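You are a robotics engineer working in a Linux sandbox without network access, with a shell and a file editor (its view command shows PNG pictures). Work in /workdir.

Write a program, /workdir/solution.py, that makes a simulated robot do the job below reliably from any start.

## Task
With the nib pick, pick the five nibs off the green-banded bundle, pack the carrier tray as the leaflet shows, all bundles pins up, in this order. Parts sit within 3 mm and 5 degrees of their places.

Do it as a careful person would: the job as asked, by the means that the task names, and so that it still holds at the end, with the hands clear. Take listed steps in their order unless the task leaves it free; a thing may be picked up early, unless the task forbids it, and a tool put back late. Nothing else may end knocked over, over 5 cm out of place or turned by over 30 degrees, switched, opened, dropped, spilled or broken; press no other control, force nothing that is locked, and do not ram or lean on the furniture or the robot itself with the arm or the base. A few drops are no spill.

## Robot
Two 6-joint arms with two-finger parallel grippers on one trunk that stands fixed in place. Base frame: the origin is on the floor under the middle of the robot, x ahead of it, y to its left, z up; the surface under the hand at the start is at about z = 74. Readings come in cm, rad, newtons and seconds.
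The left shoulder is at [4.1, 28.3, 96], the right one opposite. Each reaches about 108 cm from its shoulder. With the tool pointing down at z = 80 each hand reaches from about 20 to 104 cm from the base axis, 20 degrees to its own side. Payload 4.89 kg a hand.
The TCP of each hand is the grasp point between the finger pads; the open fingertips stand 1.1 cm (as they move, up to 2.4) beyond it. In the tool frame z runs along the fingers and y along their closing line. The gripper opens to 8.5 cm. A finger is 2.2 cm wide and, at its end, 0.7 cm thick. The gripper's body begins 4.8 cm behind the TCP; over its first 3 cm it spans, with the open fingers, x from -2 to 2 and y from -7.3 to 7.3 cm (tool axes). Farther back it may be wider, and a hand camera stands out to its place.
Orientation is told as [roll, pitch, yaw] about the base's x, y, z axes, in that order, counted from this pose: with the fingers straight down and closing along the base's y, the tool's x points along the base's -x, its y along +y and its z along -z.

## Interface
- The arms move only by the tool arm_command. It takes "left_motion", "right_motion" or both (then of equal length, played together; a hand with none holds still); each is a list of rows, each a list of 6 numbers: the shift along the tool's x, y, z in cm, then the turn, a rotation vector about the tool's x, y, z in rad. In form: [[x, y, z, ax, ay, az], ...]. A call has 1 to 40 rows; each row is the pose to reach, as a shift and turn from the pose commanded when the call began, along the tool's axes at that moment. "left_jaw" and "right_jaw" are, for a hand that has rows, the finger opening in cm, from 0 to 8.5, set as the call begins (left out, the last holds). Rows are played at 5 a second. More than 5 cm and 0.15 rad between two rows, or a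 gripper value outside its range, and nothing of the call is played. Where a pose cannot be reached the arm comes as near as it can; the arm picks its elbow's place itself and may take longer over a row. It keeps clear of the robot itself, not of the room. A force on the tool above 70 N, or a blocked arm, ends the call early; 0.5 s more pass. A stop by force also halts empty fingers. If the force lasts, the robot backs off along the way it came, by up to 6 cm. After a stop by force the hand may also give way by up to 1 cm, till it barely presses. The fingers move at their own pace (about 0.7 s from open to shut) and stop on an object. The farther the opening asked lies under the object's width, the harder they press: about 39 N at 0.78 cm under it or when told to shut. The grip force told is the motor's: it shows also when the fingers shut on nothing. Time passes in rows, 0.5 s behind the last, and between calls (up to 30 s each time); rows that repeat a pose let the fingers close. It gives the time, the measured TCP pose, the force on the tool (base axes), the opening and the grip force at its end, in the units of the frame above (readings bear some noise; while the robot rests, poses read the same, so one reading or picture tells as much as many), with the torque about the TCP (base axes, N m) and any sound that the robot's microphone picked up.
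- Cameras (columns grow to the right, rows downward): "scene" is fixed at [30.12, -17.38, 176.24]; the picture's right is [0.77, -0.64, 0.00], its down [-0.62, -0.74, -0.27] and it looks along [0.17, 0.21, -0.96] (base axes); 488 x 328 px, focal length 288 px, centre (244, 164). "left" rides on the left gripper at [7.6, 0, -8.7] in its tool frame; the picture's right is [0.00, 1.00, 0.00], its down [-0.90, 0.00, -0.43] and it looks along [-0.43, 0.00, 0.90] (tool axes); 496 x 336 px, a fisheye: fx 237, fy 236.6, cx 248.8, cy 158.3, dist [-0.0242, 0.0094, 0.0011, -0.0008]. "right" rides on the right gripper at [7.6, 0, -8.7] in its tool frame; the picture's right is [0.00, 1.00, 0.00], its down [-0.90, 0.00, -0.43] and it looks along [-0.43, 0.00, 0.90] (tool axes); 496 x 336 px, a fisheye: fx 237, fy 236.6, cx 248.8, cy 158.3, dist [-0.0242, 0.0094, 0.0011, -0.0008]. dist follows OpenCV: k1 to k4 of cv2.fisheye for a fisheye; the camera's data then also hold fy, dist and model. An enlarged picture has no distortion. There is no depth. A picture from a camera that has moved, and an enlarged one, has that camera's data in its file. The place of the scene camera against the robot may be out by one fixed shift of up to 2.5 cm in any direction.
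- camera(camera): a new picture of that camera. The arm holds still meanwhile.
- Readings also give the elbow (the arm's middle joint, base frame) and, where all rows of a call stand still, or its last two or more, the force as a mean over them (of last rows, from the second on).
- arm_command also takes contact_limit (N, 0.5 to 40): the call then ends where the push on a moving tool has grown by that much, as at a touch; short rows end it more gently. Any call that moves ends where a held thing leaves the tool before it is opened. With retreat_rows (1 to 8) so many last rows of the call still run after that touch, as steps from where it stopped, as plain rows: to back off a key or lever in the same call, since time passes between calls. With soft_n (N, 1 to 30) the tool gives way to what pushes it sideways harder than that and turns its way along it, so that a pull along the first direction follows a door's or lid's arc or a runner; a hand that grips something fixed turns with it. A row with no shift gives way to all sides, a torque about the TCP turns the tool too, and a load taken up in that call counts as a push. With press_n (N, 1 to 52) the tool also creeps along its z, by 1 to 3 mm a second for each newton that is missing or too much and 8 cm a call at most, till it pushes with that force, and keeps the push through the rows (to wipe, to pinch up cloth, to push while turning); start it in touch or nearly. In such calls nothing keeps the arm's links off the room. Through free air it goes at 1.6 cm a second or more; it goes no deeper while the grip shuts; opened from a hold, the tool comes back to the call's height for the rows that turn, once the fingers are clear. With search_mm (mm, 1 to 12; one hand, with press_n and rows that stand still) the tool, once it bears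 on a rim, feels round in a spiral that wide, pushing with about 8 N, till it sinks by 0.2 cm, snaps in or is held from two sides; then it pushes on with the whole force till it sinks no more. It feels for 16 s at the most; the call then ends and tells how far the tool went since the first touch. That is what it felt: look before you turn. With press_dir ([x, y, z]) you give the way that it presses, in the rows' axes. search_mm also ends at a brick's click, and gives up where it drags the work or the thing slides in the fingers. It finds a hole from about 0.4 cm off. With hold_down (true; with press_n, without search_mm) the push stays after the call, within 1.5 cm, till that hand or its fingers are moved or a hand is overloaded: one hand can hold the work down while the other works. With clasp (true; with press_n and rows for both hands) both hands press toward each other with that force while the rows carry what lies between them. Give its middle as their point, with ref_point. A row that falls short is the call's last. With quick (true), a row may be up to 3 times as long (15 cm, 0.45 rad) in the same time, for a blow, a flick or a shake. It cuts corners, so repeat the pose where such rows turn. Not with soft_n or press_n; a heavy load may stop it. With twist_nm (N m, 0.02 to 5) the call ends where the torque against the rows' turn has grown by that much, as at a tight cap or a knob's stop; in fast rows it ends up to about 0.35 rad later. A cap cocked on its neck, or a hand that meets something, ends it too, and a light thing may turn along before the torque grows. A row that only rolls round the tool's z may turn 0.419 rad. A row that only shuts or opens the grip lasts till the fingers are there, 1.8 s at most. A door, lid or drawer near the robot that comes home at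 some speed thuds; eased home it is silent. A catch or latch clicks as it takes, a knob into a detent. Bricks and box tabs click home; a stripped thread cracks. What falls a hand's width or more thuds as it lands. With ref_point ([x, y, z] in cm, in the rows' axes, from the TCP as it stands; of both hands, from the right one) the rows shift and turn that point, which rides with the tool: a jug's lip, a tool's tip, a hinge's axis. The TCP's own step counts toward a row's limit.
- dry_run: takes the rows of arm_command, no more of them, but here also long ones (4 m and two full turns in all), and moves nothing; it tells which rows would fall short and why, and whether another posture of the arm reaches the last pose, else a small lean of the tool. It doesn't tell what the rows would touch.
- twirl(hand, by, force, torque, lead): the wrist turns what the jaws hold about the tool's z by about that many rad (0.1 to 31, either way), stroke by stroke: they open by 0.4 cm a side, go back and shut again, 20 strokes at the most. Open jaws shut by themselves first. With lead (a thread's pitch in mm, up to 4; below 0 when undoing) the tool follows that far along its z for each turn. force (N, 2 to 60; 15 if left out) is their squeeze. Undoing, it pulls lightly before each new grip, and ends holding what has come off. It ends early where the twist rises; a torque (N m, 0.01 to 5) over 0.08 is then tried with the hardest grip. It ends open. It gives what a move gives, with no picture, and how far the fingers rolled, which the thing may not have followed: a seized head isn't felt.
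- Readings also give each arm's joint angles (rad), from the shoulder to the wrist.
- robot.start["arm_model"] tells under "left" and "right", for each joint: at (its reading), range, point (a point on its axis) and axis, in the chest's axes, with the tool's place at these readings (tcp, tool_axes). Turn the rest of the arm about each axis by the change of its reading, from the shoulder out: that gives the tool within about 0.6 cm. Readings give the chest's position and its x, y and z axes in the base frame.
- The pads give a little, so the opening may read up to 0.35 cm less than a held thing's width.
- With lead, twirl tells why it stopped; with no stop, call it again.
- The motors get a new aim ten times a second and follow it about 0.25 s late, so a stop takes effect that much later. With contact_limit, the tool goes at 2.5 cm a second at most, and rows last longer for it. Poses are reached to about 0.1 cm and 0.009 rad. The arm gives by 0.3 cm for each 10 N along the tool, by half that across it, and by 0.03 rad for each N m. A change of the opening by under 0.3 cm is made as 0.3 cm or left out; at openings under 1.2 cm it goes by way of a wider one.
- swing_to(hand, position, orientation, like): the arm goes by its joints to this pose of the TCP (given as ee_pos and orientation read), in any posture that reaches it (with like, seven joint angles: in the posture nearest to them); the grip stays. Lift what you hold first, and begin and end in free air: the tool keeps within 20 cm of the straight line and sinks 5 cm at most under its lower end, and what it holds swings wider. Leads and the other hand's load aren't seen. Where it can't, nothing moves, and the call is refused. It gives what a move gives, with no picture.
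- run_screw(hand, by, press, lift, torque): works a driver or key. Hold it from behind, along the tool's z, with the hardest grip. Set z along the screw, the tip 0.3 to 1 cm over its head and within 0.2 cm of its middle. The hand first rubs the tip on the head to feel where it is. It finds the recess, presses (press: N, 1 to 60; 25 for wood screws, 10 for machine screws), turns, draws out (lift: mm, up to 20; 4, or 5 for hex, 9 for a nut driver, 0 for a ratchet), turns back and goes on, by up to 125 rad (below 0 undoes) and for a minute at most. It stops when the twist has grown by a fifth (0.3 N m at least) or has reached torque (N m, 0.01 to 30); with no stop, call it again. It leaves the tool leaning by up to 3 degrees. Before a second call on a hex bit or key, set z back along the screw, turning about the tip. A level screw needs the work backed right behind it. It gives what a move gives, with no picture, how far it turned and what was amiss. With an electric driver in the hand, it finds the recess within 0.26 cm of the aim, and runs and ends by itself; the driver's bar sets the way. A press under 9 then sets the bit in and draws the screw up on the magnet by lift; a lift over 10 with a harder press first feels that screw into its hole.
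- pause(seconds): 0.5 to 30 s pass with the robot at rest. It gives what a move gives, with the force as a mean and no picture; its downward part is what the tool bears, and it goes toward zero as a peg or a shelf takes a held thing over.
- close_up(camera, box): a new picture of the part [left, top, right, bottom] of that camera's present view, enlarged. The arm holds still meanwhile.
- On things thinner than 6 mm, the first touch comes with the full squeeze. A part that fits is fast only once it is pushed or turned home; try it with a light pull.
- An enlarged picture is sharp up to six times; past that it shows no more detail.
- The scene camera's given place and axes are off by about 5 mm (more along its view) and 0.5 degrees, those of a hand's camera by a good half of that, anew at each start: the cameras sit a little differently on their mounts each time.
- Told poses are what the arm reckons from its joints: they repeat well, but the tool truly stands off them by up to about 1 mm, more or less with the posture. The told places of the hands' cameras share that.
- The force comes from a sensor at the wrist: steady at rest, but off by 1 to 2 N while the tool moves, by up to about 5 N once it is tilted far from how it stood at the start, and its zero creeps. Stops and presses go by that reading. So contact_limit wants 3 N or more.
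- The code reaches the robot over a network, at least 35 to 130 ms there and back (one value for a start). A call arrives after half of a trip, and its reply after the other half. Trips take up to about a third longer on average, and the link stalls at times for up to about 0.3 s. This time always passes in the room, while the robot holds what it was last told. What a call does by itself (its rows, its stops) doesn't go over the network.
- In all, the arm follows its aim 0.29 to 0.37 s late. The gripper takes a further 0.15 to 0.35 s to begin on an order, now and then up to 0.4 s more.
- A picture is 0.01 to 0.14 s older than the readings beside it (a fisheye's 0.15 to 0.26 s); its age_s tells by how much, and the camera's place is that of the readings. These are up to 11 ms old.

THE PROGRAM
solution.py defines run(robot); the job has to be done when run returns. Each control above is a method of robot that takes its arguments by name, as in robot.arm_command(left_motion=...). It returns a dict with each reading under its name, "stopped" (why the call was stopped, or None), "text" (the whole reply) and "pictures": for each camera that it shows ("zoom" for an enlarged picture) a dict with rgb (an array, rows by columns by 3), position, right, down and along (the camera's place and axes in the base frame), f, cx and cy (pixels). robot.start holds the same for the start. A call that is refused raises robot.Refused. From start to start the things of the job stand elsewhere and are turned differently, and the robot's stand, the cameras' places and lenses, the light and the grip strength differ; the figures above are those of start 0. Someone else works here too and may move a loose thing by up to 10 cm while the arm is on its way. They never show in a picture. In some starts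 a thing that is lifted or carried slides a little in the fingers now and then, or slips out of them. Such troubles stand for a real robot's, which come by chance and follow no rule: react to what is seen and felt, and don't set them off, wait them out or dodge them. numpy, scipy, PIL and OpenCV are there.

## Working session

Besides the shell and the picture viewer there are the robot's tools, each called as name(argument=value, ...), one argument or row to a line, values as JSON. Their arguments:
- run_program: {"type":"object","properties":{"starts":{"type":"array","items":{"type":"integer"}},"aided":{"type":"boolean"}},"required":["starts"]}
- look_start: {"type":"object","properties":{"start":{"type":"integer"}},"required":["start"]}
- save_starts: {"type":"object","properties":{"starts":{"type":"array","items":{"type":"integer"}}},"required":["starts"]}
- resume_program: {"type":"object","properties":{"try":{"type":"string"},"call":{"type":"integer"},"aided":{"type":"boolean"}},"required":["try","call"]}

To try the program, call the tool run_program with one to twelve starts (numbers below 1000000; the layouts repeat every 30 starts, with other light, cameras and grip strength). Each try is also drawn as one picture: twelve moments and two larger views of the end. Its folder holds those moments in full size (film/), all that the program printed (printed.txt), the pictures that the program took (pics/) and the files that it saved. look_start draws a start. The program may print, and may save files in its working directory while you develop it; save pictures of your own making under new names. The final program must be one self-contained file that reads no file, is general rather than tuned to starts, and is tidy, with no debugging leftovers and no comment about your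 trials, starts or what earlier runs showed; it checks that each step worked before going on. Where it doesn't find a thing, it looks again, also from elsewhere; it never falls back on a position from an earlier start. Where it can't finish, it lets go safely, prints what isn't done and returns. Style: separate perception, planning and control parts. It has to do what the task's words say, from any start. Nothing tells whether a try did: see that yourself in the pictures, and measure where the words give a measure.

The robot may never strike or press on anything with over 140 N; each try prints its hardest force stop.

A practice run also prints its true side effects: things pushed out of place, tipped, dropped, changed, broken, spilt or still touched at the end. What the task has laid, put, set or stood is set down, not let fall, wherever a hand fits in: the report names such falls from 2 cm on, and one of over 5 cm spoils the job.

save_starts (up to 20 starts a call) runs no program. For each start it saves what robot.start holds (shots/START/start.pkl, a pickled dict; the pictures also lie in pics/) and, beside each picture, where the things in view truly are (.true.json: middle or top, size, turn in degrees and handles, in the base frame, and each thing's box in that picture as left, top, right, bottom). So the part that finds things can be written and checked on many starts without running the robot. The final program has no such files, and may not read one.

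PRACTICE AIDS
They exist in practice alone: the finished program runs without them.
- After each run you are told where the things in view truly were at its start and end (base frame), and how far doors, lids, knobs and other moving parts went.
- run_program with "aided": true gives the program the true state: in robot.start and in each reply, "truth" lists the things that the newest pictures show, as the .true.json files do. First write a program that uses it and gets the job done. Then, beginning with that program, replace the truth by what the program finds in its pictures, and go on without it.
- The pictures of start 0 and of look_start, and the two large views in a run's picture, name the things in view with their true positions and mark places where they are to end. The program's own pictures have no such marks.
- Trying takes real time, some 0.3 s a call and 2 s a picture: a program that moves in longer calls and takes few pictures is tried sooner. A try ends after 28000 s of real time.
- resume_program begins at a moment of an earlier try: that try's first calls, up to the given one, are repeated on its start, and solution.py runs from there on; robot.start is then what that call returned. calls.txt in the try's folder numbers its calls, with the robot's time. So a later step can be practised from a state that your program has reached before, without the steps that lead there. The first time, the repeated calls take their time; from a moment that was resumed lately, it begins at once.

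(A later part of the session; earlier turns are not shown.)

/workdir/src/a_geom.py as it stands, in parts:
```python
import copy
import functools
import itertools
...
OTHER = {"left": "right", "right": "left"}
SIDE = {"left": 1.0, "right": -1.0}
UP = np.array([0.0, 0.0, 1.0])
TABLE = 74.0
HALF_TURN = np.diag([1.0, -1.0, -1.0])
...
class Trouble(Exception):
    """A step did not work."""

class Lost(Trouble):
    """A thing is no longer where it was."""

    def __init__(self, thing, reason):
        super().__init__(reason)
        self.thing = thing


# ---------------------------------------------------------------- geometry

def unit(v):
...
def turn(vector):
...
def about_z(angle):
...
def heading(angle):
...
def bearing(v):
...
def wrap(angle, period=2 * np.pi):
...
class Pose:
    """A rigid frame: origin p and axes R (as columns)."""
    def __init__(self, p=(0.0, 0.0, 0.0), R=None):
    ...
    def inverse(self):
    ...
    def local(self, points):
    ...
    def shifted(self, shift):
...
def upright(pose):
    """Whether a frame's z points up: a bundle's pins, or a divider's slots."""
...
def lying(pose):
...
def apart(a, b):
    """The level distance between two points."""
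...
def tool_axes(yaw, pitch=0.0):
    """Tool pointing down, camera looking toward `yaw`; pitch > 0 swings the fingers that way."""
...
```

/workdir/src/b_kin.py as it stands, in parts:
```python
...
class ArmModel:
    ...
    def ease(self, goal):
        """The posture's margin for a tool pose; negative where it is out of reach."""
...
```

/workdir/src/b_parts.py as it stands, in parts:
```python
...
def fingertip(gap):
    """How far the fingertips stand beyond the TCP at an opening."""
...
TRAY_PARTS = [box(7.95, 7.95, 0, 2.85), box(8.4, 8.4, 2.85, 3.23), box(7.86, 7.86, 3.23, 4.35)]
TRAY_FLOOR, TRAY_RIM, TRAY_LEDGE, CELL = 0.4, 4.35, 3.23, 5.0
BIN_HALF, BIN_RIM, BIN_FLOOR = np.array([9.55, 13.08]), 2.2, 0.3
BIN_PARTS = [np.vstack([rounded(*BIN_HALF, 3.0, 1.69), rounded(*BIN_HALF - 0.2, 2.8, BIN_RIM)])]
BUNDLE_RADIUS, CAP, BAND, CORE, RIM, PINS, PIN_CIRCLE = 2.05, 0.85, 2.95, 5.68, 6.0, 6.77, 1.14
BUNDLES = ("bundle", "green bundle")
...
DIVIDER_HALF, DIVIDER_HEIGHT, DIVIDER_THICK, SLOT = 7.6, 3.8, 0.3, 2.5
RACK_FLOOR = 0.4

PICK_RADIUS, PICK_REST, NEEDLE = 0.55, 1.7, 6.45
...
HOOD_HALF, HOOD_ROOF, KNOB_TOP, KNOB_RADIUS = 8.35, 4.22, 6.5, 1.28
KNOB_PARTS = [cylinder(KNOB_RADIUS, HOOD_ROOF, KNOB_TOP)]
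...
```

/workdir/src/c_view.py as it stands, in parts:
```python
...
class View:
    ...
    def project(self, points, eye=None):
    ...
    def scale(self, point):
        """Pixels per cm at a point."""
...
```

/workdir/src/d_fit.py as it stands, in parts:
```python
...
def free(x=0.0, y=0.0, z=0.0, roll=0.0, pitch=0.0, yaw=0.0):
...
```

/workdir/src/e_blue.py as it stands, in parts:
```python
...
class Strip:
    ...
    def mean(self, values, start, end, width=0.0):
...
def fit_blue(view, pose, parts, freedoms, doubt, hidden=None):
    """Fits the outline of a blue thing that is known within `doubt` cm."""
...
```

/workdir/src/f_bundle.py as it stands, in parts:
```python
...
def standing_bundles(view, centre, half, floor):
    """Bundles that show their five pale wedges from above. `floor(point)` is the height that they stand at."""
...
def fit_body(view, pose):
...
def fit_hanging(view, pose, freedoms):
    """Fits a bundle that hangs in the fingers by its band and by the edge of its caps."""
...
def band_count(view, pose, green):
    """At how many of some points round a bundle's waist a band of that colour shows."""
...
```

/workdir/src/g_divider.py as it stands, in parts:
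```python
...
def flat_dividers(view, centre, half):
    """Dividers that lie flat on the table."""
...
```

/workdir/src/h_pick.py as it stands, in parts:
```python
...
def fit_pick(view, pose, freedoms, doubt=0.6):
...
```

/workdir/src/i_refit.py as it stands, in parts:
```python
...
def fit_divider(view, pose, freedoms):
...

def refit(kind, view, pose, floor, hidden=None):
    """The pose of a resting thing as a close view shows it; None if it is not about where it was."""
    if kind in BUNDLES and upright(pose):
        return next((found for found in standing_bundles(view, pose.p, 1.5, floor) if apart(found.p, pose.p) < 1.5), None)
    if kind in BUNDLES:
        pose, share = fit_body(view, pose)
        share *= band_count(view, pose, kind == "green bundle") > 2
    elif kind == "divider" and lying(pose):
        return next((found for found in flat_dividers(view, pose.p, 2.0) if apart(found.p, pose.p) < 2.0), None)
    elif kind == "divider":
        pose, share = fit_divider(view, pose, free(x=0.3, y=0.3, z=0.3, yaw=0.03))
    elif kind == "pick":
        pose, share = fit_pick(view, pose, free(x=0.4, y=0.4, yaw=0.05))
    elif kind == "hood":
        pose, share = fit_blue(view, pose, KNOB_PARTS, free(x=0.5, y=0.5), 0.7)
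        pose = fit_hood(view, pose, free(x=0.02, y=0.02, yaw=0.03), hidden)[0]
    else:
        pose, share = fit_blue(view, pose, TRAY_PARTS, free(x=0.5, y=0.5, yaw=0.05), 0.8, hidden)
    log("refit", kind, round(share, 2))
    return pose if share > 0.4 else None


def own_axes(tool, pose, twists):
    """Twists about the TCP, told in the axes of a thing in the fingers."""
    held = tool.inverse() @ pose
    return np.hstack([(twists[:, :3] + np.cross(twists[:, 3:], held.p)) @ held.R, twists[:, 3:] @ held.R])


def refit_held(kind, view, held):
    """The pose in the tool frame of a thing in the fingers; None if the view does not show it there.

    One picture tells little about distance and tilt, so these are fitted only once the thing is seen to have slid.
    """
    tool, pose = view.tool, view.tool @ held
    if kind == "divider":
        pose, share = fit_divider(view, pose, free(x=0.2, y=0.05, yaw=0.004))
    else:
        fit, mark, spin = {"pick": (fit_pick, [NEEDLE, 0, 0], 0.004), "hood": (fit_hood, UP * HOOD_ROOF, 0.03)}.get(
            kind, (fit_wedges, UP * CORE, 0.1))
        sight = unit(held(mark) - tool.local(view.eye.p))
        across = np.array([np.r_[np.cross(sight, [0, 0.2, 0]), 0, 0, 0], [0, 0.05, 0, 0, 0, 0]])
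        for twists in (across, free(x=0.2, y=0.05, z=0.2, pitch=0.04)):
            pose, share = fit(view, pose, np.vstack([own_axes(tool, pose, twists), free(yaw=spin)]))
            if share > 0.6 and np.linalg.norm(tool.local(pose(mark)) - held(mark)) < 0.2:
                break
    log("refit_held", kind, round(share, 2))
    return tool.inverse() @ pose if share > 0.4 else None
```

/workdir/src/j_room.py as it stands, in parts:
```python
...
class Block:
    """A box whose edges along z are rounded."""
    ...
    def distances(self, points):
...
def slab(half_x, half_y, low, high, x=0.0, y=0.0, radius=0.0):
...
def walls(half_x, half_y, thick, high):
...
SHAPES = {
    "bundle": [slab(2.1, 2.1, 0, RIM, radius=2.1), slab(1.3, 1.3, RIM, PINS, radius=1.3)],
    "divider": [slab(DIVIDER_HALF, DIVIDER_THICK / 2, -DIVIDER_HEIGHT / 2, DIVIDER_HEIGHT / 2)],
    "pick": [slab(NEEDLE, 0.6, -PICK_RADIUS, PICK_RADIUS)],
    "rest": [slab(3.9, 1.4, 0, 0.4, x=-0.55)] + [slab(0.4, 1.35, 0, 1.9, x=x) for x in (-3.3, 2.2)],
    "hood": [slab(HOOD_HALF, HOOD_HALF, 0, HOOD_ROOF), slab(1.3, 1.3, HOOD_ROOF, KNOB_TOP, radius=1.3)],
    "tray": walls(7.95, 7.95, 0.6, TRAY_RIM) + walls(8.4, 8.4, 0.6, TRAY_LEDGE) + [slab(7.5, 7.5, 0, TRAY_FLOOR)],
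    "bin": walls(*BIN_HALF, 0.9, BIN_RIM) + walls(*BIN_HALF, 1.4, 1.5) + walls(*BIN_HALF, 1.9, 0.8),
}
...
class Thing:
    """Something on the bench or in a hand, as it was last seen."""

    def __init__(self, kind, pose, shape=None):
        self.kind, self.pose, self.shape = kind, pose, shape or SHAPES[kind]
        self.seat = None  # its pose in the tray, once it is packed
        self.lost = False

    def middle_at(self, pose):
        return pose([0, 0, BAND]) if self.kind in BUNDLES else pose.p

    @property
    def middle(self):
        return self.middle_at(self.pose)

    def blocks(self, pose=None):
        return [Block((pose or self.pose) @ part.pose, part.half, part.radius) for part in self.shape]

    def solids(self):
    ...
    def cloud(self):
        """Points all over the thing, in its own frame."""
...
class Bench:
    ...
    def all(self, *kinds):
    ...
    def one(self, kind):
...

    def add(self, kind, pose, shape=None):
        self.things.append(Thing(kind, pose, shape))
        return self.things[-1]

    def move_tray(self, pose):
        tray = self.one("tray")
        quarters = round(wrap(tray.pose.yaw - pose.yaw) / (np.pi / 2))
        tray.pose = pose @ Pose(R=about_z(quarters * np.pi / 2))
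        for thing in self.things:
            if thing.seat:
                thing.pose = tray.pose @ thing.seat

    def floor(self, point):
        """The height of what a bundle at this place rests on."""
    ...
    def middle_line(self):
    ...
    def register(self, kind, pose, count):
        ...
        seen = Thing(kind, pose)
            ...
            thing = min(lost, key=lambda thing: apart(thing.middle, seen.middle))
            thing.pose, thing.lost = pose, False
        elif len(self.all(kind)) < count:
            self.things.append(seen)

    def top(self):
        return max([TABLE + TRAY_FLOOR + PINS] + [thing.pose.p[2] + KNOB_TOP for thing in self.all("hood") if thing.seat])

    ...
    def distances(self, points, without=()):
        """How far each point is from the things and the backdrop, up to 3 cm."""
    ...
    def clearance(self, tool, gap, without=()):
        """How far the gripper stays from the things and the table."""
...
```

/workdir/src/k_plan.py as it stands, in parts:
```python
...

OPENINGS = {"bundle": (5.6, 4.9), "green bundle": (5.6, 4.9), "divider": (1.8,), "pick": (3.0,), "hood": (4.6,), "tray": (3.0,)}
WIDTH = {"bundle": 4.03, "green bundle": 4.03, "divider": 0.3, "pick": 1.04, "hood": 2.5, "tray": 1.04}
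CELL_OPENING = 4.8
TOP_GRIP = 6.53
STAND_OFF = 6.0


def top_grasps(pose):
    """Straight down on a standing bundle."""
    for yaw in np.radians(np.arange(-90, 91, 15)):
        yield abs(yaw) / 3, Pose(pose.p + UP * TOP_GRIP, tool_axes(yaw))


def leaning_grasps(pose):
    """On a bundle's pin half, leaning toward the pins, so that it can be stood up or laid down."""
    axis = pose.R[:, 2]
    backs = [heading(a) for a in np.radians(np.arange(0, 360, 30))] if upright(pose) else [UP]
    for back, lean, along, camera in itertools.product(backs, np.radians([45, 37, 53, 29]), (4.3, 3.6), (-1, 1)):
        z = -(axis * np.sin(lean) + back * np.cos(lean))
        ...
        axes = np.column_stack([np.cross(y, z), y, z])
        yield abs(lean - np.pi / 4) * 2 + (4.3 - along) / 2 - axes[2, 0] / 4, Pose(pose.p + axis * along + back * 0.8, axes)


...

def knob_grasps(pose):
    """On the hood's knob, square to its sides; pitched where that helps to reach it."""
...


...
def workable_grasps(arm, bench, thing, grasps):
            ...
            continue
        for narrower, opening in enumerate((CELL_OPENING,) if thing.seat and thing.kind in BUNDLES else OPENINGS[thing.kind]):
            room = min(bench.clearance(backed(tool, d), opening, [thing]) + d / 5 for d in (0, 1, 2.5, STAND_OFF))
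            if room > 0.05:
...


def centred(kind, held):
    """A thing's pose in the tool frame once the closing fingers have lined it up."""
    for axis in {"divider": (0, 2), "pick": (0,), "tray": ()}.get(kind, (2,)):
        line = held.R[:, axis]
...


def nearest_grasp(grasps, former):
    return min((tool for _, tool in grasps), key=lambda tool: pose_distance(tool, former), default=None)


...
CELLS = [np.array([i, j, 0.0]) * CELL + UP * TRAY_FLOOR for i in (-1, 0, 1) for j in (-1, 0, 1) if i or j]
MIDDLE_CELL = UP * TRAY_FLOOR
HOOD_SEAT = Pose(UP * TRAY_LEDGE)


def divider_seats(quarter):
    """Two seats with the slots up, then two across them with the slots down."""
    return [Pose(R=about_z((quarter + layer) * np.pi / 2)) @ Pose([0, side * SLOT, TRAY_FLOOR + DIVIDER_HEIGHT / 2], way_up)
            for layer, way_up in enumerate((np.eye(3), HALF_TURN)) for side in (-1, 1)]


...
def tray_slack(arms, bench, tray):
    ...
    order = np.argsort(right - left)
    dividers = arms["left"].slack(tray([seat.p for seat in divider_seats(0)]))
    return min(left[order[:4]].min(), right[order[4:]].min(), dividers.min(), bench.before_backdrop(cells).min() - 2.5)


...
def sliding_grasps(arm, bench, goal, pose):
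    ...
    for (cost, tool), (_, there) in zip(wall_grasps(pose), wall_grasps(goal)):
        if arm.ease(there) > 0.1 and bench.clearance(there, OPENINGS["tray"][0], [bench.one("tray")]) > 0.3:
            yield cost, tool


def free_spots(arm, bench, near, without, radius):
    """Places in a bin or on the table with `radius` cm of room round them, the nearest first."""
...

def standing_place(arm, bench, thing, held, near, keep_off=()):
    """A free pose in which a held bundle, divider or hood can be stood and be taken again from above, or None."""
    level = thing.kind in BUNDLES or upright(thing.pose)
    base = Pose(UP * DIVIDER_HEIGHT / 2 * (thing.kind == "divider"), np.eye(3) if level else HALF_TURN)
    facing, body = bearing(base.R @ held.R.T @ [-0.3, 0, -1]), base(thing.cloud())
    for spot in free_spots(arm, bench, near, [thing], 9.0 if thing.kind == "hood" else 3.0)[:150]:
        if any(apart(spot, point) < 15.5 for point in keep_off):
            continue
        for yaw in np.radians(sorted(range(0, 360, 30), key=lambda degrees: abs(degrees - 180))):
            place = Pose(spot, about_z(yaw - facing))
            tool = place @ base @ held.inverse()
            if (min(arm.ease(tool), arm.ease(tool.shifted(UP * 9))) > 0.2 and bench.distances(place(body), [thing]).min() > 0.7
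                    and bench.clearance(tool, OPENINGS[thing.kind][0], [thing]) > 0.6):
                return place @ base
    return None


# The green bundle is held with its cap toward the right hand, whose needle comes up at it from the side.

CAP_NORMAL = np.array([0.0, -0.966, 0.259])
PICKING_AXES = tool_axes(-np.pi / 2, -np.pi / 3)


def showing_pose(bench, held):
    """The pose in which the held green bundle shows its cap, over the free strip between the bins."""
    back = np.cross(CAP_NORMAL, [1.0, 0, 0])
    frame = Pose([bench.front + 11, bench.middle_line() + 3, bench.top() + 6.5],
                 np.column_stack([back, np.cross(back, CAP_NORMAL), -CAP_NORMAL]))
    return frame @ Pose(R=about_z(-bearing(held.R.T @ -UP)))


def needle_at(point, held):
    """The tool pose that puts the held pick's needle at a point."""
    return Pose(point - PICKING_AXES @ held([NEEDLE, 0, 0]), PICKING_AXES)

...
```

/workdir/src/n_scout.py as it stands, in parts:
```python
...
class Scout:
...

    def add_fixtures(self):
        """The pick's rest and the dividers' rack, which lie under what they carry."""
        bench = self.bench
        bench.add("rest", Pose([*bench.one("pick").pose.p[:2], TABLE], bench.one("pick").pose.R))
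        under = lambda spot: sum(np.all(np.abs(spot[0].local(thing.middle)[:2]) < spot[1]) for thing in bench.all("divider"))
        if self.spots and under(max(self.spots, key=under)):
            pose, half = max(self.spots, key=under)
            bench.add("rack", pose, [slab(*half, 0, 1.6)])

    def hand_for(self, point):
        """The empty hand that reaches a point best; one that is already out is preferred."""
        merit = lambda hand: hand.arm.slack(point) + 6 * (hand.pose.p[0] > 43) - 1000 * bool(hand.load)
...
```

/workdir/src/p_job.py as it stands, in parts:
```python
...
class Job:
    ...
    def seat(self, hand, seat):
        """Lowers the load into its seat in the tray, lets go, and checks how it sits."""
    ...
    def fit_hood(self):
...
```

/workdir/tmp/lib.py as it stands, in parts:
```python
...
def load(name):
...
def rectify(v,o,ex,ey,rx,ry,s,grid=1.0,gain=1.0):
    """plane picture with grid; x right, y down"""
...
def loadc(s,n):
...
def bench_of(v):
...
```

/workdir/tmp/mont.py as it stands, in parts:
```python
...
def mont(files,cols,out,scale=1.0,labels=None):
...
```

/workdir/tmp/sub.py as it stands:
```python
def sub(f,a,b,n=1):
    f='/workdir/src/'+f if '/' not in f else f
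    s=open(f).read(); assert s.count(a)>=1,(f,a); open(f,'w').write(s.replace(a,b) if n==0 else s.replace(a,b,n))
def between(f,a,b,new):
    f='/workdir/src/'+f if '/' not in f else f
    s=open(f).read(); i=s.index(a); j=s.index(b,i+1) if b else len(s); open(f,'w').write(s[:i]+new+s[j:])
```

resume_program(
  try="014_start0",
  call=239,
)

```text
start 0: the program ran to its end; ended at 647 s after 157 calls; force stops 0; side effects: ct strip0 is still touched; picture: runs/015_start0/film.png
truly, at the start (base frame, cm): nib pick middle [48.0, -6.2, 75.7], turned -90.0 degrees; green-banded bundle middle [46.0, 9.0, 76.0], turned 159.0 degrees; carrier tray middle [70.9, -1.4, 76.2], turned 40.0 degrees; slotted divider middle [66.9, 24.0, 76.3], turned -90.0 degrees; slotted divider middle [70.3, 24.0, 76.3], turned -90.0 degrees; slotted divider middle [73.7, 24.0, 76.3], turned -90.0 degrees; slotted divider middle [77.1, 24.0, 76.3], turned -90.0 degrees; picked tube bundle middle [49.3, 32.6, 76.3], turned -79.0 degrees; picked tube bundle middle [57.0, 33.5, 77.7], turned -44.0 degrees; picked tube bundle middle [50.5, 22.2, 76.3], turned 88.0 degrees; picked tube bundle middle [58.2, 23.1, 76.3], turned -86.0 degrees; picked tube bundle middle [47.8, -28.4, 77.7], turned 74.0 degrees; picked tube bundle middle [55.6, -27.8, 76.3], turned 97.0 degrees; picked tube bundle middle [48.5, -38.7, 76.3], turned -83.0 degrees; picked tube bundle middle [56.3, -38.2, 77.7], turned -166.0 degrees; dust hood middle [75.1, -26.3, 77.2], turned -83.0 degrees
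truly, at the end (base frame, cm): nib pick middle [48.0, -6.1, 75.7], turned -90.0 degrees; green-banded bundle middle [55.8, 10.1, 77.4], turned 0.0 degrees; carrier tray middle [71.0, -1.4, 76.2], turned 41.0 degrees; slotted divider middle [72.7, -3.3, 80.7], turned 40.0 degrees; slotted divider middle [70.3, 24.0, 76.3], turned -90.0 degrees; slotted divider middle [73.7, 24.0, 76.3], turned -90.0 degrees; slotted divider middle [77.1, 24.0, 76.3], turned -90.0 degrees; picked tube bundle middle [49.3, 32.6, 76.3], turned -79.0 degrees; picked tube bundle middle [57.0, 33.5, 77.7], turned -44.0 degrees; picked tube bundle middle [50.5, 22.2, 76.3], turned 88.0 degrees; picked tube bundle middle [58.2, 23.1, 76.3], turned -86.0 degrees; picked tube bundle middle [47.8, -28.4, 77.7], turned 74.0 degrees; picked tube bundle middle [55.6, -27.8, 76.3], turned 97.0 degrees; picked tube bundle middle [48.5, -38.7, 76.3], turned -83.0 degrees; picked tube bundle middle [56.3, -38.2, 77.7], turned -166.0 degrees; dust hood middle [75.1, -26.3, 77.2], turned -83.0 degrees
0 0 height 3.3 f [-3.88  1.45  5.8 ] tq [-0.02 -0.18  0.04] p0 [ 53.22 -49.5   83.21] [0.2, 0.1, 0.1, -0.2, -0.4, 0.5, 1.4, 3.7, 5.8]
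0.1 0 height 2.8 f [-0.01  0.14  0.6 ] tq [-0.01 -0.02  0.03] p0 [ 53.19 -49.56  83.14] [-0.2, 0.4, 0.5, 0.5, 0.9, 1.5, 1.0, 0.7, 0.5, 0.5, 0.6, 0.5, 0.6, 0.6]
-0.1 0 height 3.4 f [-3.07  0.24  4.4 ] tq [ 0.07 -0.04  0.04] p0 [ 53.32 -49.59  83.17] [0.2, 0.1, 0.3, 0.7, 1.7, 2.6, 3.1, 4.4]
0 0.1 height 2.8 f [-0.06 -0.08  0.4 ] tq [0.02 0.02 0.  ] p0 [ 53.25 -49.44  83.22] [0.1, -0.1, 0.0, 0.0, 0.3, 0.5, 0.9, 0.3, 0.4, 0.2, 0.3, 0.3, 0.2, 0.4]
0 -0.1 height 3.3 f [-3.73  3.03  5.2 ] tq [0.12 0.   0.08] p0 [ 53.21 -49.63  83.17] [0.0, 0.3, 0.1, 0.3, 1.4, 2.4, 4.0, 3.9, 5.2]
0.2 0 height 2.8 f [ 0.23 -0.19  0.2 ] tq [0.02 0.05 0.02] p0 [ 53.04 -49.52  83.17] [0.1, 0.3, 0.2, 1.2, 1.8, 3.0, 3.9, 3.7, 0.4, 0.1, 0.4, 0.4, 0.3, 0.2]
-0.2 0 height 3.7 f [-0.5   0.03  4.2 ] tq [ 0.04 -0.23  0.02] p0 [ 53.43 -49.51  83.18] [0.4, 0.3, 1.4, 2.6, 4.2]
0 0.2 height 3.4 f [-2.32 -2.89  4.9 ] tq [-0.14 -0.15 -0.08] p0 [ 53.24 -49.35  83.17] [0.1, 0.0, 0.3, 1.0, 1.9, 2.4, 3.6, 4.9]
0 -0.2 height 3.7 f [-1.1   0.41  4.6 ] tq [-0.   -0.31  0.02] p0 [ 53.27 -49.73  83.15] [0.3, 0.1, 1.8, 2.7, 4.6]
0.1 0.1 height 2.8 f [0.25 0.45 0.4 ] tq [-0.08  0.06  0.03] p0 [ 53.21 -49.45  83.26] [0.1, 0.3, 0.4, 0.2, 0.5, 0.4, 0.4, 0.1, 0.1, 0.5, 0.3, 0.3, 0.5, 0.4]
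-0.1 -0.1 height 3.5 f [-3.66  0.48  4.6 ] tq [ 0.04 -0.17  0.05] p0 [ 53.33 -49.65  83.22] [0.4, 0.2, 0.1, 0.7, 1.8, 2.1, 4.6]
0 0 height 2.8 f [-0.12  0.63  0.6 ] tq [-0.08 -0.01  0.01] p0 [ 53.3  -49.48  83.12] [-0.1, 0.1, -0.1, 0.2, 0.4, 0.6, 1.5, 0.1, 0.4, 0.2, 0.4, 0.5, 0.6, 0.6]
```

```bash
cd /workdir
sed -n 1,12p runs/014_start4/printed.txt | cut -c1-180; cat > tmp/t12.py <<'E'
from lib import *
for s in (0,1,4,9):
  for n in range(17,26):
    v=load(f'runs/014_start{s}/v{n:03d}'); b=bench_of(v)
    for t in b.all('bin'):
        if np.linalg.norm(v.project(t.pose.p+UP*2)-248)<40:
            p,sh=fit_blue(v,t.pose,BIN_PARTS,free(x=1,y=1,yaw=0.1),1.5)
            T=[x['centre'] for x in v.truth if x['name']=='picked tube bundle' and apart(x['centre'],p.p)<10]
            print(s,n,t.pose.p,np.degrees(t.pose.yaw).round(1),p.p,np.degrees(p.yaw).round(1),round(sh,2),np.mean(T,axis=0))
E
python3 tmp/t12.py
```

```text
[0s c0 v0] STEP look over the bench
[25s c13 v5] looked for tray [69.6  9.4 76. ] 0.0 [array([69.652,  9.235, 74.   ])]
[50s c28 v12] calibrated left [-0.063 -0.152 -0.804  0.002 -0.006 -0.004] [69.094  8.885 74.064] [0.011 0.012 0.013 0.007 0.019 0.012 0.012]
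[81s c44 v19] calibrated right [ 0.184  0.052  0.1   -0.     0.     0.002] [69.075  8.794 74.101] [0.038 0.013 0.01  0.019 0.013 0.053 0.006]
[86s c46 v20] looked for hood [ 76.1 -22.7  76. ] 0.0 [array([ 76.547, -24.239,  74.   ])]
[93s c49 v21] looked for pick [48.15  4.3  76.  ] 0.0 [array([48.051,  3.833, 75.7  ])]
[100s c52 v22] looked for bundle [ 53.2 -19.8  76. ] 0.0 [array([ 49.428, -14.326,  77.25 ]), array([ 57.237, -24.735,  77.25 ]), array([ 49.416, -24.296,  76.3  ]), array([ 57.296
[106s c55 v23] looked for bundle [52.8 39.8 76. ] 0.0 [array([ 49.428, -14.326,  77.25 ]), array([ 57.237, -24.735,  77.25 ]), array([ 49.416, -24.296,  76.3  ]), array([ 57.296, -
[110s c57 v24] looked for green bundle [52.2  14.95 76.  ] 0.0 [array([52.517, 13.935, 76.   ])]
[113s c59 v25] looked for divider [72.9  35.35 76.  ] 0.0 [array([77.222, 34.216, 76.1  ]), array([66.912, 34.126, 76.1  ]), array([70.34, 34.22, 76.1 ]), array([73.781, 34.208, 76
[113s c59 v25] STEP pick the nibs off the green bundle
[113s c59 v25] take green bundle [52.517 13.935 76.   ] [51.167 13.917 76.8  ] [ 0.707  0.009 -0.707] 5.6
0 22 [54.4 28.2 74. ] 6.0 [53.818 27.921 74.   ] 6.5 0.99 [53.75 27.85 76.65]
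0 23 [ 52.4 -32.6  74. ] 6.0 [ 51.985 -33.169  74.   ] 3.8 0.9 [ 52.05  -33.275  77.   ]
1 22 [62.4 28.6 74. ] 0.0 [62.584 28.251 74.   ] 0.9 0.97 [62.625 28.375 76.65 ]
1 23 [ 61.2 -29.   74. ] 0.0 [ 61.78  -29.246  74.   ] -1.9 0.8 [ 61.75  -29.175  77.   ]
4 22 [ 53.2 -19.8  74. ] 0.0 [ 53.347 -19.564  74.   ] -0.0 0.78 [ 53.325 -19.525  77.   ]
4 23 [52.8 39.8 74. ] 6.0 [52.1   39.873 74.   ] 4.2 0.78 [52.05 39.8  76.65]
9 22 [64.  27.4 74. ] 174.0 [64.062 27.804 74.   ] 173.0 0.79 [63.975 27.825 76.65 ]
9 23 [ 63.6 -36.6  74. ] 0.0 [ 63.278 -36.867  74.   ] -1.5 0.97 [ 63.3   -36.825  77.   ]
```

```bash
cd /workdir && cat tmp/t3.py | head -40; python3 - <<'E'
import json,glob
for s in (15,45,75,105,19):
    print(s)
    for f in glob.glob(f'shots/{s}/pics/*scene*.true.json'):
        d=json.load(open(f)); d=d if isinstance(d,list) else d.get('things',d)
        for t in d:
            if t['name']!='picked tube bundle' or s==15: print('  ',t['name'],t['centre'],t['yaw'],t.get('tilt'))
    if s==45: break
E
ls shots/15/pics
```

```text
# offline planning check on the true layouts
import sys,time,json; sys.path.insert(0,'tmp')
from lib import *
def true_bench(s):
    seen={}
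    for f in glob.glob(f'shots/{s}/pics/*.true.json'):
        J=json.load(open(f))
        for t in (J if isinstance(J,list) else J['things']): seen[(t['name'],tuple(t['centre']))]=t
    b=Bench(); T=list(seen.values()); pk=np.array([t for t in T if t['name']=='nib pick'][0]['centre'])
    for t in T:
        c=np.array(t['centre']); a=np.radians(t['yaw']); n=t['name']
        if 'bundle' in n:
            h=heading(a); b.add('green bundle' if 'green' in n else 'bundle', Pose(c-UP*3.39,about_z(a)) if t['tilt']==0 else Pose(c-h*3.39,np.column_stack([UP,np.cross(h,UP),h])))
        elif 'divider' in n: b.add('divider',Pose(c,about_z(a)@turn([np.radians(t['tilt']),0,0])))
        elif 'pick' in n: b.add('pick',Pose(c,about_z(np.pi/2))); b.add('rest',Pose([*c[:2],74],about_z(np.pi/2)))
        else: b.add('tray' if 'tray' in n else 'hood',Pose([*c[:2],74],about_z(a)))
    for sg in (1,-1):
        C=np.array([t.middle for t in b.all('bundle') if (t.middle[1]-pk[1])*sg>0]); m=C.mean(0); d=C[C[:,1]>m[1]].mean(0)-m
        b.add('bin',Pose([*m[:2],74],about_z(bearing(d)-np.pi/2)))
    b.add('rack',Pose([pk[0]+24,pk[1]+30.2,74]),[slab(6.5,7.3,0,1.6)])
    ys=np.arange(-70,70,.3); b.backdrop=(ys,np.where((ys>pk[1]-15)&(ys<pk[1]+27),pk[0]+38,500.)); b.front=pk[0]-6
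    return b,pk
if __name__=='__main__':
  A=models(0); print(A['left'].stretch)
  for s in range(30):
    t0=time.time(); b,pk=true_bench(s); tray=b.one('tray'); g=b.one('green bundle'); o=[]
    o.append(len(workable_grasps(A['left'],b,g,leaning_grasps))); o.append(len(workable_grasps(A['right'],b,b.one('pick'),pick_grasps)))
    sl=tray_slack(A,b,tray.pose); mv=''
    if sl<0:
        goal=next(tray_moves(A,b,[g]),None); mv=None if goal is None else ((goal.p-tray.pose.p)[:2].tolist(),round(np.degrees(wrap(goal.yaw-tray.pose.yaw))),[len(workable_grasps(A[h],b,tray,wall_grasps)) for h in HANDS])
    dv=[]
    for d in b.all('divider'):
        G=[] if lying(d.pose) else workable_grasps(A['left'],b,d,divider_grasps); dv.append(round(float(np.degrees(np.arccos(min(1,-G[0][0].R[2,2]))))) if G else None)
    bn=[len(workable_grasps(A['left' if t.middle[1]>pk[1] else 'right'],b,t,top_grasps if upright(t.pose) else leaning_grasps)) for t in b.all('bundle')]
    G=workable_grasps(A['right'],b,b.one('hood'),knob_grasps)
    print(s,o,round(sl,1),mv,dv,bn,round(float(np.degrees(np.arccos(min(1,-G[0][0].R[2,2]))))) if G else None,round(time.time()-t0,1))
15
   nib pick [58.0, -16.2, 75.7] -90.0 0
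   green-banded bundle [59.2, -4.9, 76.0] 174.0 90
   carrier tray [76.6, -7.4, 76.2] 131.0 0
   slotted divider [73.5, 14.6, 74.1] -91.0 90
   slotted divider [80.3, 14.0, 76.3] -90.0 0
   slotted divider [83.7, 14.0, 76.3] -90.0 180
   slotted divider [87.1, 14.0, 76.3] -90.0 180
   picked tube bundle [59.0, 28.1, 76.3] -92.0 90
   picked tube bundle [66.7, 27.2, 77.7] -57.0 0
   picked tube bundle [57.8, 17.8, 76.3] 75.0 90
   picked tube bundle [65.5, 16.8, 76.3] -99.0 90
   picked tube bundle [56.8, -37.9, 77.7] 71.0 0
   picked tube bundle [64.6, -37.6, 76.3] 94.0 90
   picked tube bundle [57.1, -48.2, 76.3] -86.0 90
   picked tube bundle [64.9, -48.0, 77.7] -169.0 0
   dust hood [82.6, -39.1, 77.2] -81.0 0
45
   nib pick [58.0, -16.2, 75.7] -90.0 0
   green-banded bundle [59.2, -5.0, 76.0] 174.0 90
   carrier tray [76.6, -7.4, 76.2] 130.0 0
   slotted divider [73.5, 14.6, 74.1] -91.0 90
   slotted divider [80.3, 14.0, 76.3] -90.0 0
   slotted divider [83.7, 14.0, 76.3] -90.0 180
   slotted divider [87.1, 14.0, 76.3] -90.0 180
   dust hood [82.6, -39.2, 77.2] -81.0 0
000_left.json
000_left.png
000_left.true.json
000_right.json
000_right.png
000_right.true.json
000_scene.json
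000_scene.png
000_scene.true.json
```

```bash
cd /workdir && ls runs/012_start15/ | head -50; cat > tmp/t13.py <<'E'
from lib import *
fs=sorted(glob.glob('runs/012_start15/left*.pkl'))
ims=[];lab=[]
for f in fs:
    v=loadc(15,f.split('/')[-1][:-4])
    if np.all(np.abs(v.project(np.array([74,14.6,74.]))-248)<120) and v.scale(np.array([74,14.6,74.]))>10:
        ims.append(rectify(v,[74,14.6,74.3],[0,-1,0],[-1,0,0],(-13,13),(-17,9),22,2.0)); lab.append(f[-20:])
print(lab); mont(ims[:3],3,'tmp/a.png',1,lab)
E
python3 tmp/t13.py
```

```text
calls.txt
film
film.png
left_cal0.pkl
left_cal1.pkl
left_cal2.pkl
left_cal3.pkl
left_cal4.pkl
left_far_bin.pkl
left_far_green.pkl
left_far_rack.pkl
left_near_bin.pkl
left_near_green.pkl
left_near_rack.pkl
left_sv0.pkl
left_sv1.pkl
pics
printed.txt
right_cal0.pkl
right_cal1.pkl
right_cal2.pkl
right_cal3.pkl
right_cal4.pkl
right_far_bin.pkl
right_far_hood.pkl
right_far_pick.pkl
right_near_bin.pkl
right_near_hood.pkl
right_near_pick.pkl
right_sv0.pkl
right_sv1.pkl
solution.py
truth.pkl
['15/left_far_rack.pkl', '5/left_near_rack.pkl']
```

View /workdir/tmp/a.png

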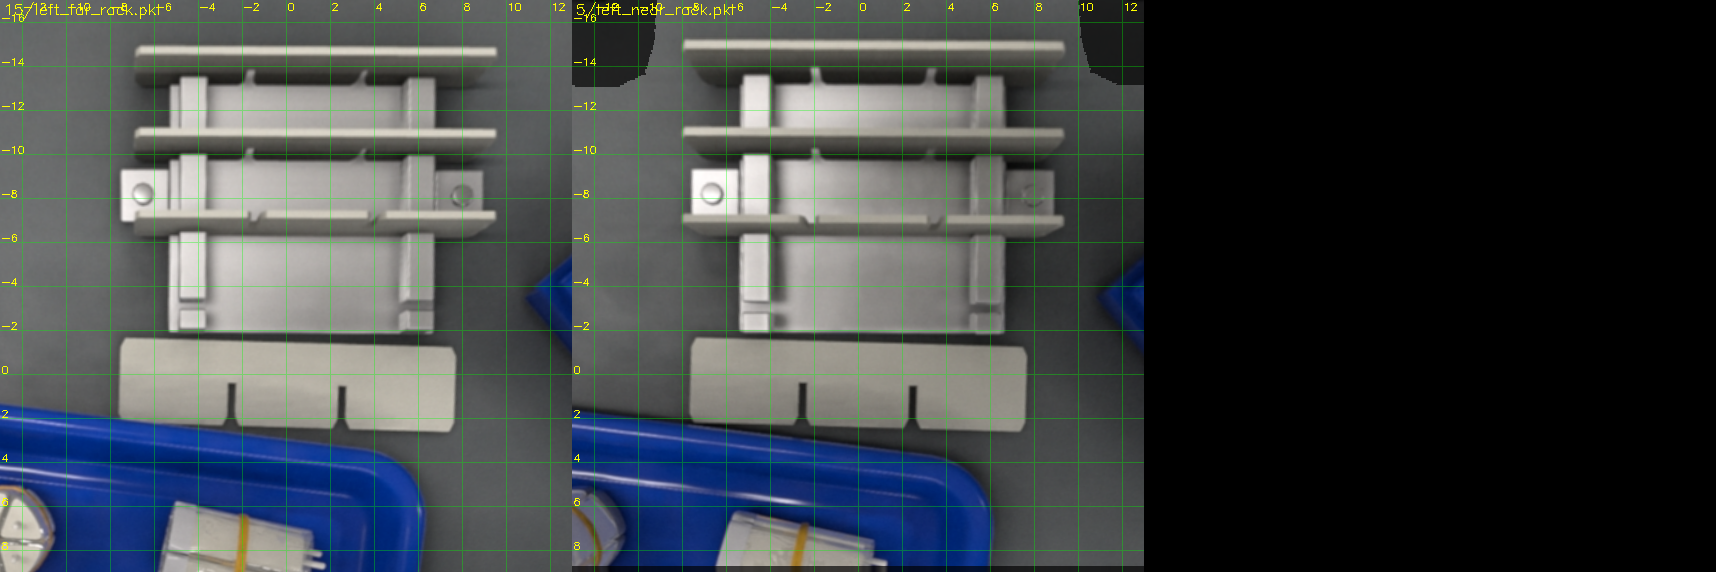

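```bash
cd /workdir && python3 - <<'E'
import sys; sys.path.insert(0,'tmp')
from sub import *
between('a_geom.py','class Lost(Trouble):','# ---------------------------------------------------------------- geometry','')
sub('a_geom.py','import copy\n','import collections\nimport contextlib\nimport copy\n')
sub('b_parts.py','RACK_FLOOR = 0.4','RACK_FLOOR, RACK_PITCH = 0.4, 3.4')

# ---- refit
between('i_refit.py','def refit(kind','def own_axes','''def refit(kind, view, pose, floor, hidden=None):
    """The pose of a resting thing as a close view shows it; None if it is not about where it was."""
    if kind in BUNDLES and upright(pose):
        return next((found for found in standing_bundles(view, pose.p, 1.5, floor) if apart(found.p, pose.p) < 1.5), None)
    if kind in BUNDLES:
        pose, share = fit_body(view, pose)
        share *= band_count(view, pose, kind == "green bundle") > 2
    elif kind == "divider" and lying(pose):
        return next((found for found in flat_dividers(view, pose.p, 2.0) if apart(found.p, pose.p) < 2.0), None)
    elif kind == "divider" and floor(pose.p) > TABLE + BIN_FLOOR:
        pose, share = fit_divider(view, pose, free(y=0.3, yaw=0.03))
    elif kind == "divider":
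        pose, share = fit_divider(view, pose, free(x=0.3, y=0.3, z=0.3, yaw=0.03))
    elif kind == "pick":
        pose, share = fit_pick(view, pose, free(x=0.4, y=0.4, yaw=0.05))
    elif kind == "hood":
        pose, share = fit_blue(view, pose, KNOB_PARTS, free(x=0.5, y=0.5), 0.7)
        pose = fit_hood(view, pose, free(x=0.02, y=0.02, yaw=0.03), hidden)[0]
    elif kind == "bin":
        pose, share = fit_blue(view, pose, BIN_PARTS, free(x=1, y=1, yaw=0.1), 1.5)
    else:
        pose, share = fit_blue(view, pose, TRAY_PARTS, free(x=0.5, y=0.5, yaw=0.05), 0.8, hidden)
    log("refit", kind, round(share, 2))
    return pose if share > 0.4 else None


''')
between('i_refit.py','def refit_held',None,'''def refit_held(kind, view, held):
    """The pose in the tool frame of a thing in the fingers; None if the view does not show it there."""
    tool, pose, least = view.tool, view.tool @ held, 0.4
    sliding = free(x=0.2, y=0.05, z=0.3, pitch=0.04)
    if kind == "divider":
        pose, share = fit_divider(view, pose, free(x=0.2, y=0.05, yaw=0.004))
    elif kind in BUNDLES:
        (pose, share), least = fit_hanging(view, pose, own_axes(tool, pose, sliding)), 0.77
    else:
        # One picture tells little about distance and tilt, so these are fitted only once the thing is seen to have slid.
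        fit, mark, spin = (fit_pick, [NEEDLE, 0, 0], 0.004) if kind == "pick" else (fit_hood, UP * HOOD_ROOF, 0.03)
        sight = unit(held(mark) - tool.local(view.eye.p))
        across = np.array([np.r_[np.cross(sight, [0, 0.2, 0]), 0, 0, 0], [0, 0.05, 0, 0, 0, 0]])
        for twists in (across, sliding):
            pose, share = fit(view, pose, np.vstack([own_axes(tool, pose, twists), free(yaw=spin)]))
            if share > 0.6 and np.linalg.norm(tool.local(pose(mark)) - held(mark)) < 0.2:
                break
    log("refit_held", kind, round(share, 2))
    return tool.inverse() @ pose if share > least else None
''')

# ---- room
sub('j_room.py','''    "bin": walls(*BIN_HALF, 0.9''','''    "rack": [slab(6.0, 6.0, 0, 1.6), slab(1.2, 8.1, 0, 0.7)],
    "obstacle": [slab(3.0, 3.0, 0, 4.0, radius=3.0)],
    "bin": walls(*BIN_HALF, 0.9''')
sub('j_room.py','''    def __init__(self, kind, pose, shape=None):
        self.kind, self.pose, self.shape = kind, pose, shape or SHAPES[kind]
        self.seat = None  # its pose in the tray, once it is packed
        self.lost = False

    def middle_at(self, pose):
        return pose([0, 0, BAND]) if self.kind in BUNDLES else pose.p

    @property
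    def middle(self):
        return self.middle_at(self.pose)

    def blocks(self, pose=None):
        return [Block((pose or self.pose) @ part.pose, part.half, part.radius) for part in self.shape]
''','''    def __init__(self, kind, pose):
        self.kind, self.pose, self.shape = kind, pose, SHAPES[kind]
        self.seat = None  # its pose in the tray, once it is packed
        self.lost = False

    def missing(self, reason):
        """Notes that the thing has to be found again, and gives the trouble to raise."""
        self.lost, self.seat = True, None
        return Trouble(reason)

    @property
    def middle(self):
        return self.pose([0, 0, BAND]) if self.kind in BUNDLES else self.pose.p

    def blocks(self):
        return [Block(self.pose @ part.pose, part.half, part.radius) for part in self.shape]
''')
sub('j_room.py','''    def add(self, kind, pose, shape=None):
        self.things.append(Thing(kind, pose, shape))
''','''    def loose(self, *kinds):
        return [thing for thing in self.all(*kinds) if not thing.seat]

    def add(self, kind, pose):
        self.things.append(Thing(kind, pose))
''')
sub('j_room.py','''            thing.pose, thing.lost = pose, False
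''','''            thing.lost = False
            self.update(thing, pose)
''')
sub('j_room.py','''    def move_tray(self, pose):
        tray = self.one("tray")
        quarters = round(wrap(tray.pose.yaw - pose.yaw) / (np.pi / 2))
        tray.pose = pose @ Pose(R=about_z(quarters * np.pi / 2))
        for thing in self.things:
            if thing.seat:
                thing.pose = tray.pose @ thing.seat
''','''    def update(self, thing, pose):
        """Notes a thing's new pose; the tray takes along what is packed in it."""
        if thing.kind == "tray":
            quarters = round(wrap(thing.pose.yaw - pose.yaw) / (np.pi / 2))
            pose = pose @ Pose(R=about_z(quarters * np.pi / 2))
            for packed in self.things:
                if packed.seat:
                    packed.pose = pose @ thing.pose.inverse() @ packed.pose
        thing.pose = pose
''')
sub('j_room.py','''    def top(self):''','''    def add_fixtures(self):
        """The pick's rest and the dividers' rack, which lie under what they carry."""
        pick, poses = self.one("pick").pose, [thing.pose for thing in self.all("divider") if not lying(thing.pose)]
        self.add("rest", pick.shifted(-UP * PICK_REST))
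        in_row = lambda a, b: abs(a.local(b.p)[0]) < 0.7 and abs(wrap(a.local(b.p)[1], RACK_PITCH)) < 0.3
        if poses:
            last = max(poses, key=lambda a: (sum(in_row(a, b) for b in poses), a.p[0]))
            yaw = wrap(last.yaw + np.pi / 2, np.pi)
            self.add("rack", Pose([*(last.p - heading(yaw) * 1.5 * RACK_PITCH)[:2], TABLE], about_z(yaw)))

    def top(self):''')

# ---- plan
between('k_plan.py','OPENINGS = {','def top_grasps','''WIDTH = {"bundle": 4.03, "green bundle": 4.03, "divider": 0.3, "pick": 1.04, "hood": 2.5, "tray": 1.04}
WIDE, NARROW = 1.55, 0.78  # by how much the fingers open beyond a thing's width
TOP_GRIP = 6.53
STAND_OFF = 6.0


def is_flat(thing):
    return thing.kind == "divider" and lying(thing.pose)


def grip_width(thing, tool):
    """How wide a thing is between the fingers."""
    edgewise = thing.kind == "divider" and abs(tool.R[:, 1] @ thing.pose.R[:, 2]) > 0.7
    return DIVIDER_HEIGHT if edgewise else WIDTH[thing.kind]


''')
sub('k_plan.py','''def top_grasps(pose):
    """Straight down on a standing bundle."""
    for yaw in np.radians(np.arange(-90, 91, 15)):
        yield''','''def top_grasps(tray, pose):
    """Straight down on a standing bundle; the tray's diagonals are among the directions."""
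    for yaw in wrap(tray.pose.yaw + np.radians(np.arange(0, 180, 15)), np.pi):
        yield''')
sub('k_plan.py','''    for back, lean, along, camera in itertools.product(backs, np.radians([45, 37, 53, 29]), (4.3, 3.6), (-1, 1)):''',
'''    spots = ((4.3, 0.8), (3.6, 0.8), (4.3, 1.35))
    for back, lean, (along, out), camera in itertools.product(backs, np.radians([45, 37, 53, 29]), spots, (-1, 1)):''')
sub('k_plan.py','''        yield abs(lean - np.pi / 4) * 2 + (4.3 - along) / 2 - axes[2, 0] / 4, Pose(pose.p + axis * along + back * 0.8, axes)''',
'''        yield abs(lean - np.pi / 4) * 2 - along / 2 + out - axes[2, 0] / 4, Pose(pose.p + axis * along + back * out, axes)''')
sub('k_plan.py','''def knob_grasps(pose):''','''def edge_grasps(pose):
    """Across a flat divider, near an end, so that the other hand can take its middle."""
    for along, end, yaw in itertools.product((6.3, 5.5, 7.0, 7.4, 7.7, 7.9, 4.0, 0.0), (-1, 1), (0, np.pi)):
        tips = Pose(pose.p - UP * 0.02, about_z(pose.yaw)) @ Pose([end * along, 0, 0], tool_axes(yaw))
        yield abs(along - 6.3), tips @ Pose(-UP * fingertip(DIVIDER_HEIGHT))


def knob_grasps(pose):''')
sub('k_plan.py','''        for narrower, opening in enumerate((CELL_OPENING,) if thing.seat and thing.kind in BUNDLES else OPENINGS[thing.kind]):
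''','''        for narrower, opening in enumerate(grip_width(thing, tool) + np.array([WIDE, NARROW])):
''')
sub('k_plan.py','''    for axis in {"divider": (0, 2), "pick": (0,), "tray": ()}.get(kind, (2,)):''',
'''    for axis in {"divider": np.argsort(np.abs(held.R[1]))[:2], "pick": (0,), "tray": ()}.get(kind, (2,)):''')
sub('k_plan.py','''def nearest_grasp(''','''def way_out(bench, thing):
    """A small sideways shift that lets a flat divider rise past what overhangs it."""
    points = thing.pose(thing.cloud()) + np.outer(np.arange(0.1, 2.6, 0.4), UP)[:, None]
    room = lambda shift: min(bench.distances(points + shift, [thing]).min(), 0.3) - np.linalg.norm(shift) / 10
    return max((thing.pose.R[:, 2] * [1, 1, 0] * aside for aside in np.arange(-0.6, 0.61, 0.1)), key=room)


def nearest_grasp(''')
sub('k_plan.py','OPENINGS["tray"][0]','WIDTH["tray"] + WIDE')
sub('k_plan.py','''def divider_seats(quarter):
    """Two seats with the slots up, then two across them with the slots down."""
    return [Pose(R=about_z((quarter + layer) * np.pi / 2)) @ Pose([0, side * SLOT, TRAY_FLOOR + DIVIDER_HEIGHT / 2], way_up)
            for layer, way_up in enumerate((np.eye(3), HALF_TURN)) for side in (-1, 1)]
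''','''# Two dividers with the slots up, then two across them with the slots down.
DIVIDER_SEATS = [Pose(R=about_z(layer * np.pi / 2)) @ Pose([0, side * SLOT, TRAY_FLOOR + DIVIDER_HEIGHT / 2], way_up)
                 for layer, way_up in enumerate((np.eye(3), HALF_TURN)) for side in (-1, 1)]

# Heights over the seat: to hover at, of its mouth, and under which a thing is in; then the step
# of a sideways search for the mouth, and the push in N that tells of a stop.
Fit = collections.namedtuple("Fit", "hover mouth sunk play push")
FITS = {"bundle": Fit(8.2, 3.8, 1.5, 0.25, 4), "divider": Fit(5.6, 3.95, 1.2, 0.13, 6), "hood": Fit(5.4, 1.12, 0.5, 0.17, 5)}
FITS["green bundle"] = FITS["bundle"]


def seat_under(tray, thing):
    """The seat that a thing is seen to be in, or None."""
    seats = {"bundle": map(Pose, CELLS), "green bundle": [Pose(MIDDLE_CELL)], "divider": DIVIDER_SEATS, "hood": [HOOD_SEAT]}
    pose = tray.inverse() @ thing.pose
    return next((seat for seat in seats.get(thing.kind, []) if np.linalg.norm(pose.p - seat.p) < 0.8 and pose.R[:, 2] @ seat.R[:, 2] > 0.9), None)
''')
sub('k_plan.py','HOOD_SEAT = Pose(UP * TRAY_LEDGE)\n\n\n','HOOD_SEAT = Pose(UP * TRAY_LEDGE)\n\n')
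sub('k_plan.py','divider_seats(0)','DIVIDER_SEATS')
between('k_plan.py','def standing_place','# The green bundle is held','''def standing_place(arm, bench, thing, held, near, keep_off=()):
    """A free pose in which a held thing can be put down and be taken again from above, or None."""
    base, width = Pose(), grip_width(thing, thing.pose @ held.inverse())
    if thing.kind == "divider":
        upward = int(np.abs(held.R[2]).argmax())
        side = -np.sign(held.R[2, upward])
        base = Pose(UP * thing.shape[0].half[upward], turn([side * np.pi / 2 if upward == 1 else (side < 0) * np.pi, 0, 0]))
    facing, body = bearing(base.R @ held.R.T @ [-0.3, 0, -1]), base(thing.cloud())
    room = 2.2 if width == DIVIDER_HEIGHT else 0.7
    for spot in free_spots(arm, bench, near, [thing], 9.0 if thing.kind == "hood" else 3.0)[:150]:
        if any(apart(spot, point) < 15.5 for point in keep_off) or (spot[2] > TABLE and thing.kind not in BUNDLES):
            continue
        for yaw in np.radians(sorted(range(0, 360, 30), key=lambda degrees: abs(degrees - 180))):
            place = Pose(spot, about_z(yaw - facing))
            tool = place @ base @ held.inverse()
            if (bench.distances(place(body), [thing]).min() > room and place(body)[:, 0].min() > bench.front
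                    and min(arm.ease(tool), arm.ease(tool.shifted(UP * 9))) > 0.2
                    and bench.clearance(tool.shifted(UP * 0.6 * (room > 1)), width + WIDE, [thing]) > 0.55):
                return place @ base
    return None


def hand_over(arms, bench, giver, held):
    """Tool poses for the hand that holds a divider by its edges, and for the other, which takes it by its faces."""
    slant = np.array([0, SIDE[giver], 1]) / np.sqrt(2)
    face, crest = slant * -np.sign(held.R[2, 1]), slant * [1, -1, 1]
    divider = Pose([bench.front + 14, bench.middle_line(), bench.top() + 5], np.column_stack([np.cross(face, crest), face, crest]))
    giving = divider @ held.inverse()
    aside = -0.8 * np.sign(divider.local(giving.p)[0])
    takings = [divider @ Pose([aside, 0, 0.1 + fingertip(0.3)], tool_axes(yaw)) for yaw in (0, np.pi)]
    return giving, max(takings, key=arms[OTHER[giver]].ease)


''')
E
grep -n "OPENINGS\|CELL_OPENING\|Lost\|move_tray\|middle_at" src/*.py
```

```text
src/m_ctl.py:61:        raise Lost(thing, f"the {thing.kind} slipped out of the {self.name} hand")
src/m_ctl.py:115:            self.let_go(OPENINGS[thing.kind][0])
src/m_ctl.py:116:            raise Lost(thing, f"the fingers did not close on the {thing.kind}")
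src/n_scout.py:59:            raise Lost(tray, "the views of the tray do not agree")
src/n_scout.py:61:        self.bench.move_tray(pose)
src/n_scout.py:137:            raise Lost(thing, f"the {thing.kind} is not where it was")
src/n_scout.py:140:            self.bench.move_tray(pose)
src/p_job.py:47:                if isinstance(trouble, Lost):
src/p_job.py:79:                raise Lost(thing, f"the {hand.name} hand has no way to grasp the {thing.kind}")
src/p_job.py:88:            raise Lost(thing, f"the {thing.kind} does not stay put")
src/p_job.py:92:            raise Lost(thing, f"the fingers met something on their way to the {thing.kind}")
src/p_job.py:105:        hand.let_go(OPENINGS[thing.kind][0])
src/p_job.py:113:            hand.let_go(OPENINGS["tray"][0])
src/p_job.py:114:            return self.bench.move_tray(Pose([*thing.pose.p[:2], TABLE], about_z(thing.pose.yaw)))
src/p_job.py:133:        hand.let_go(CELL_OPENING if thing.kind in BUNDLES else OPENINGS[thing.kind][0])
```

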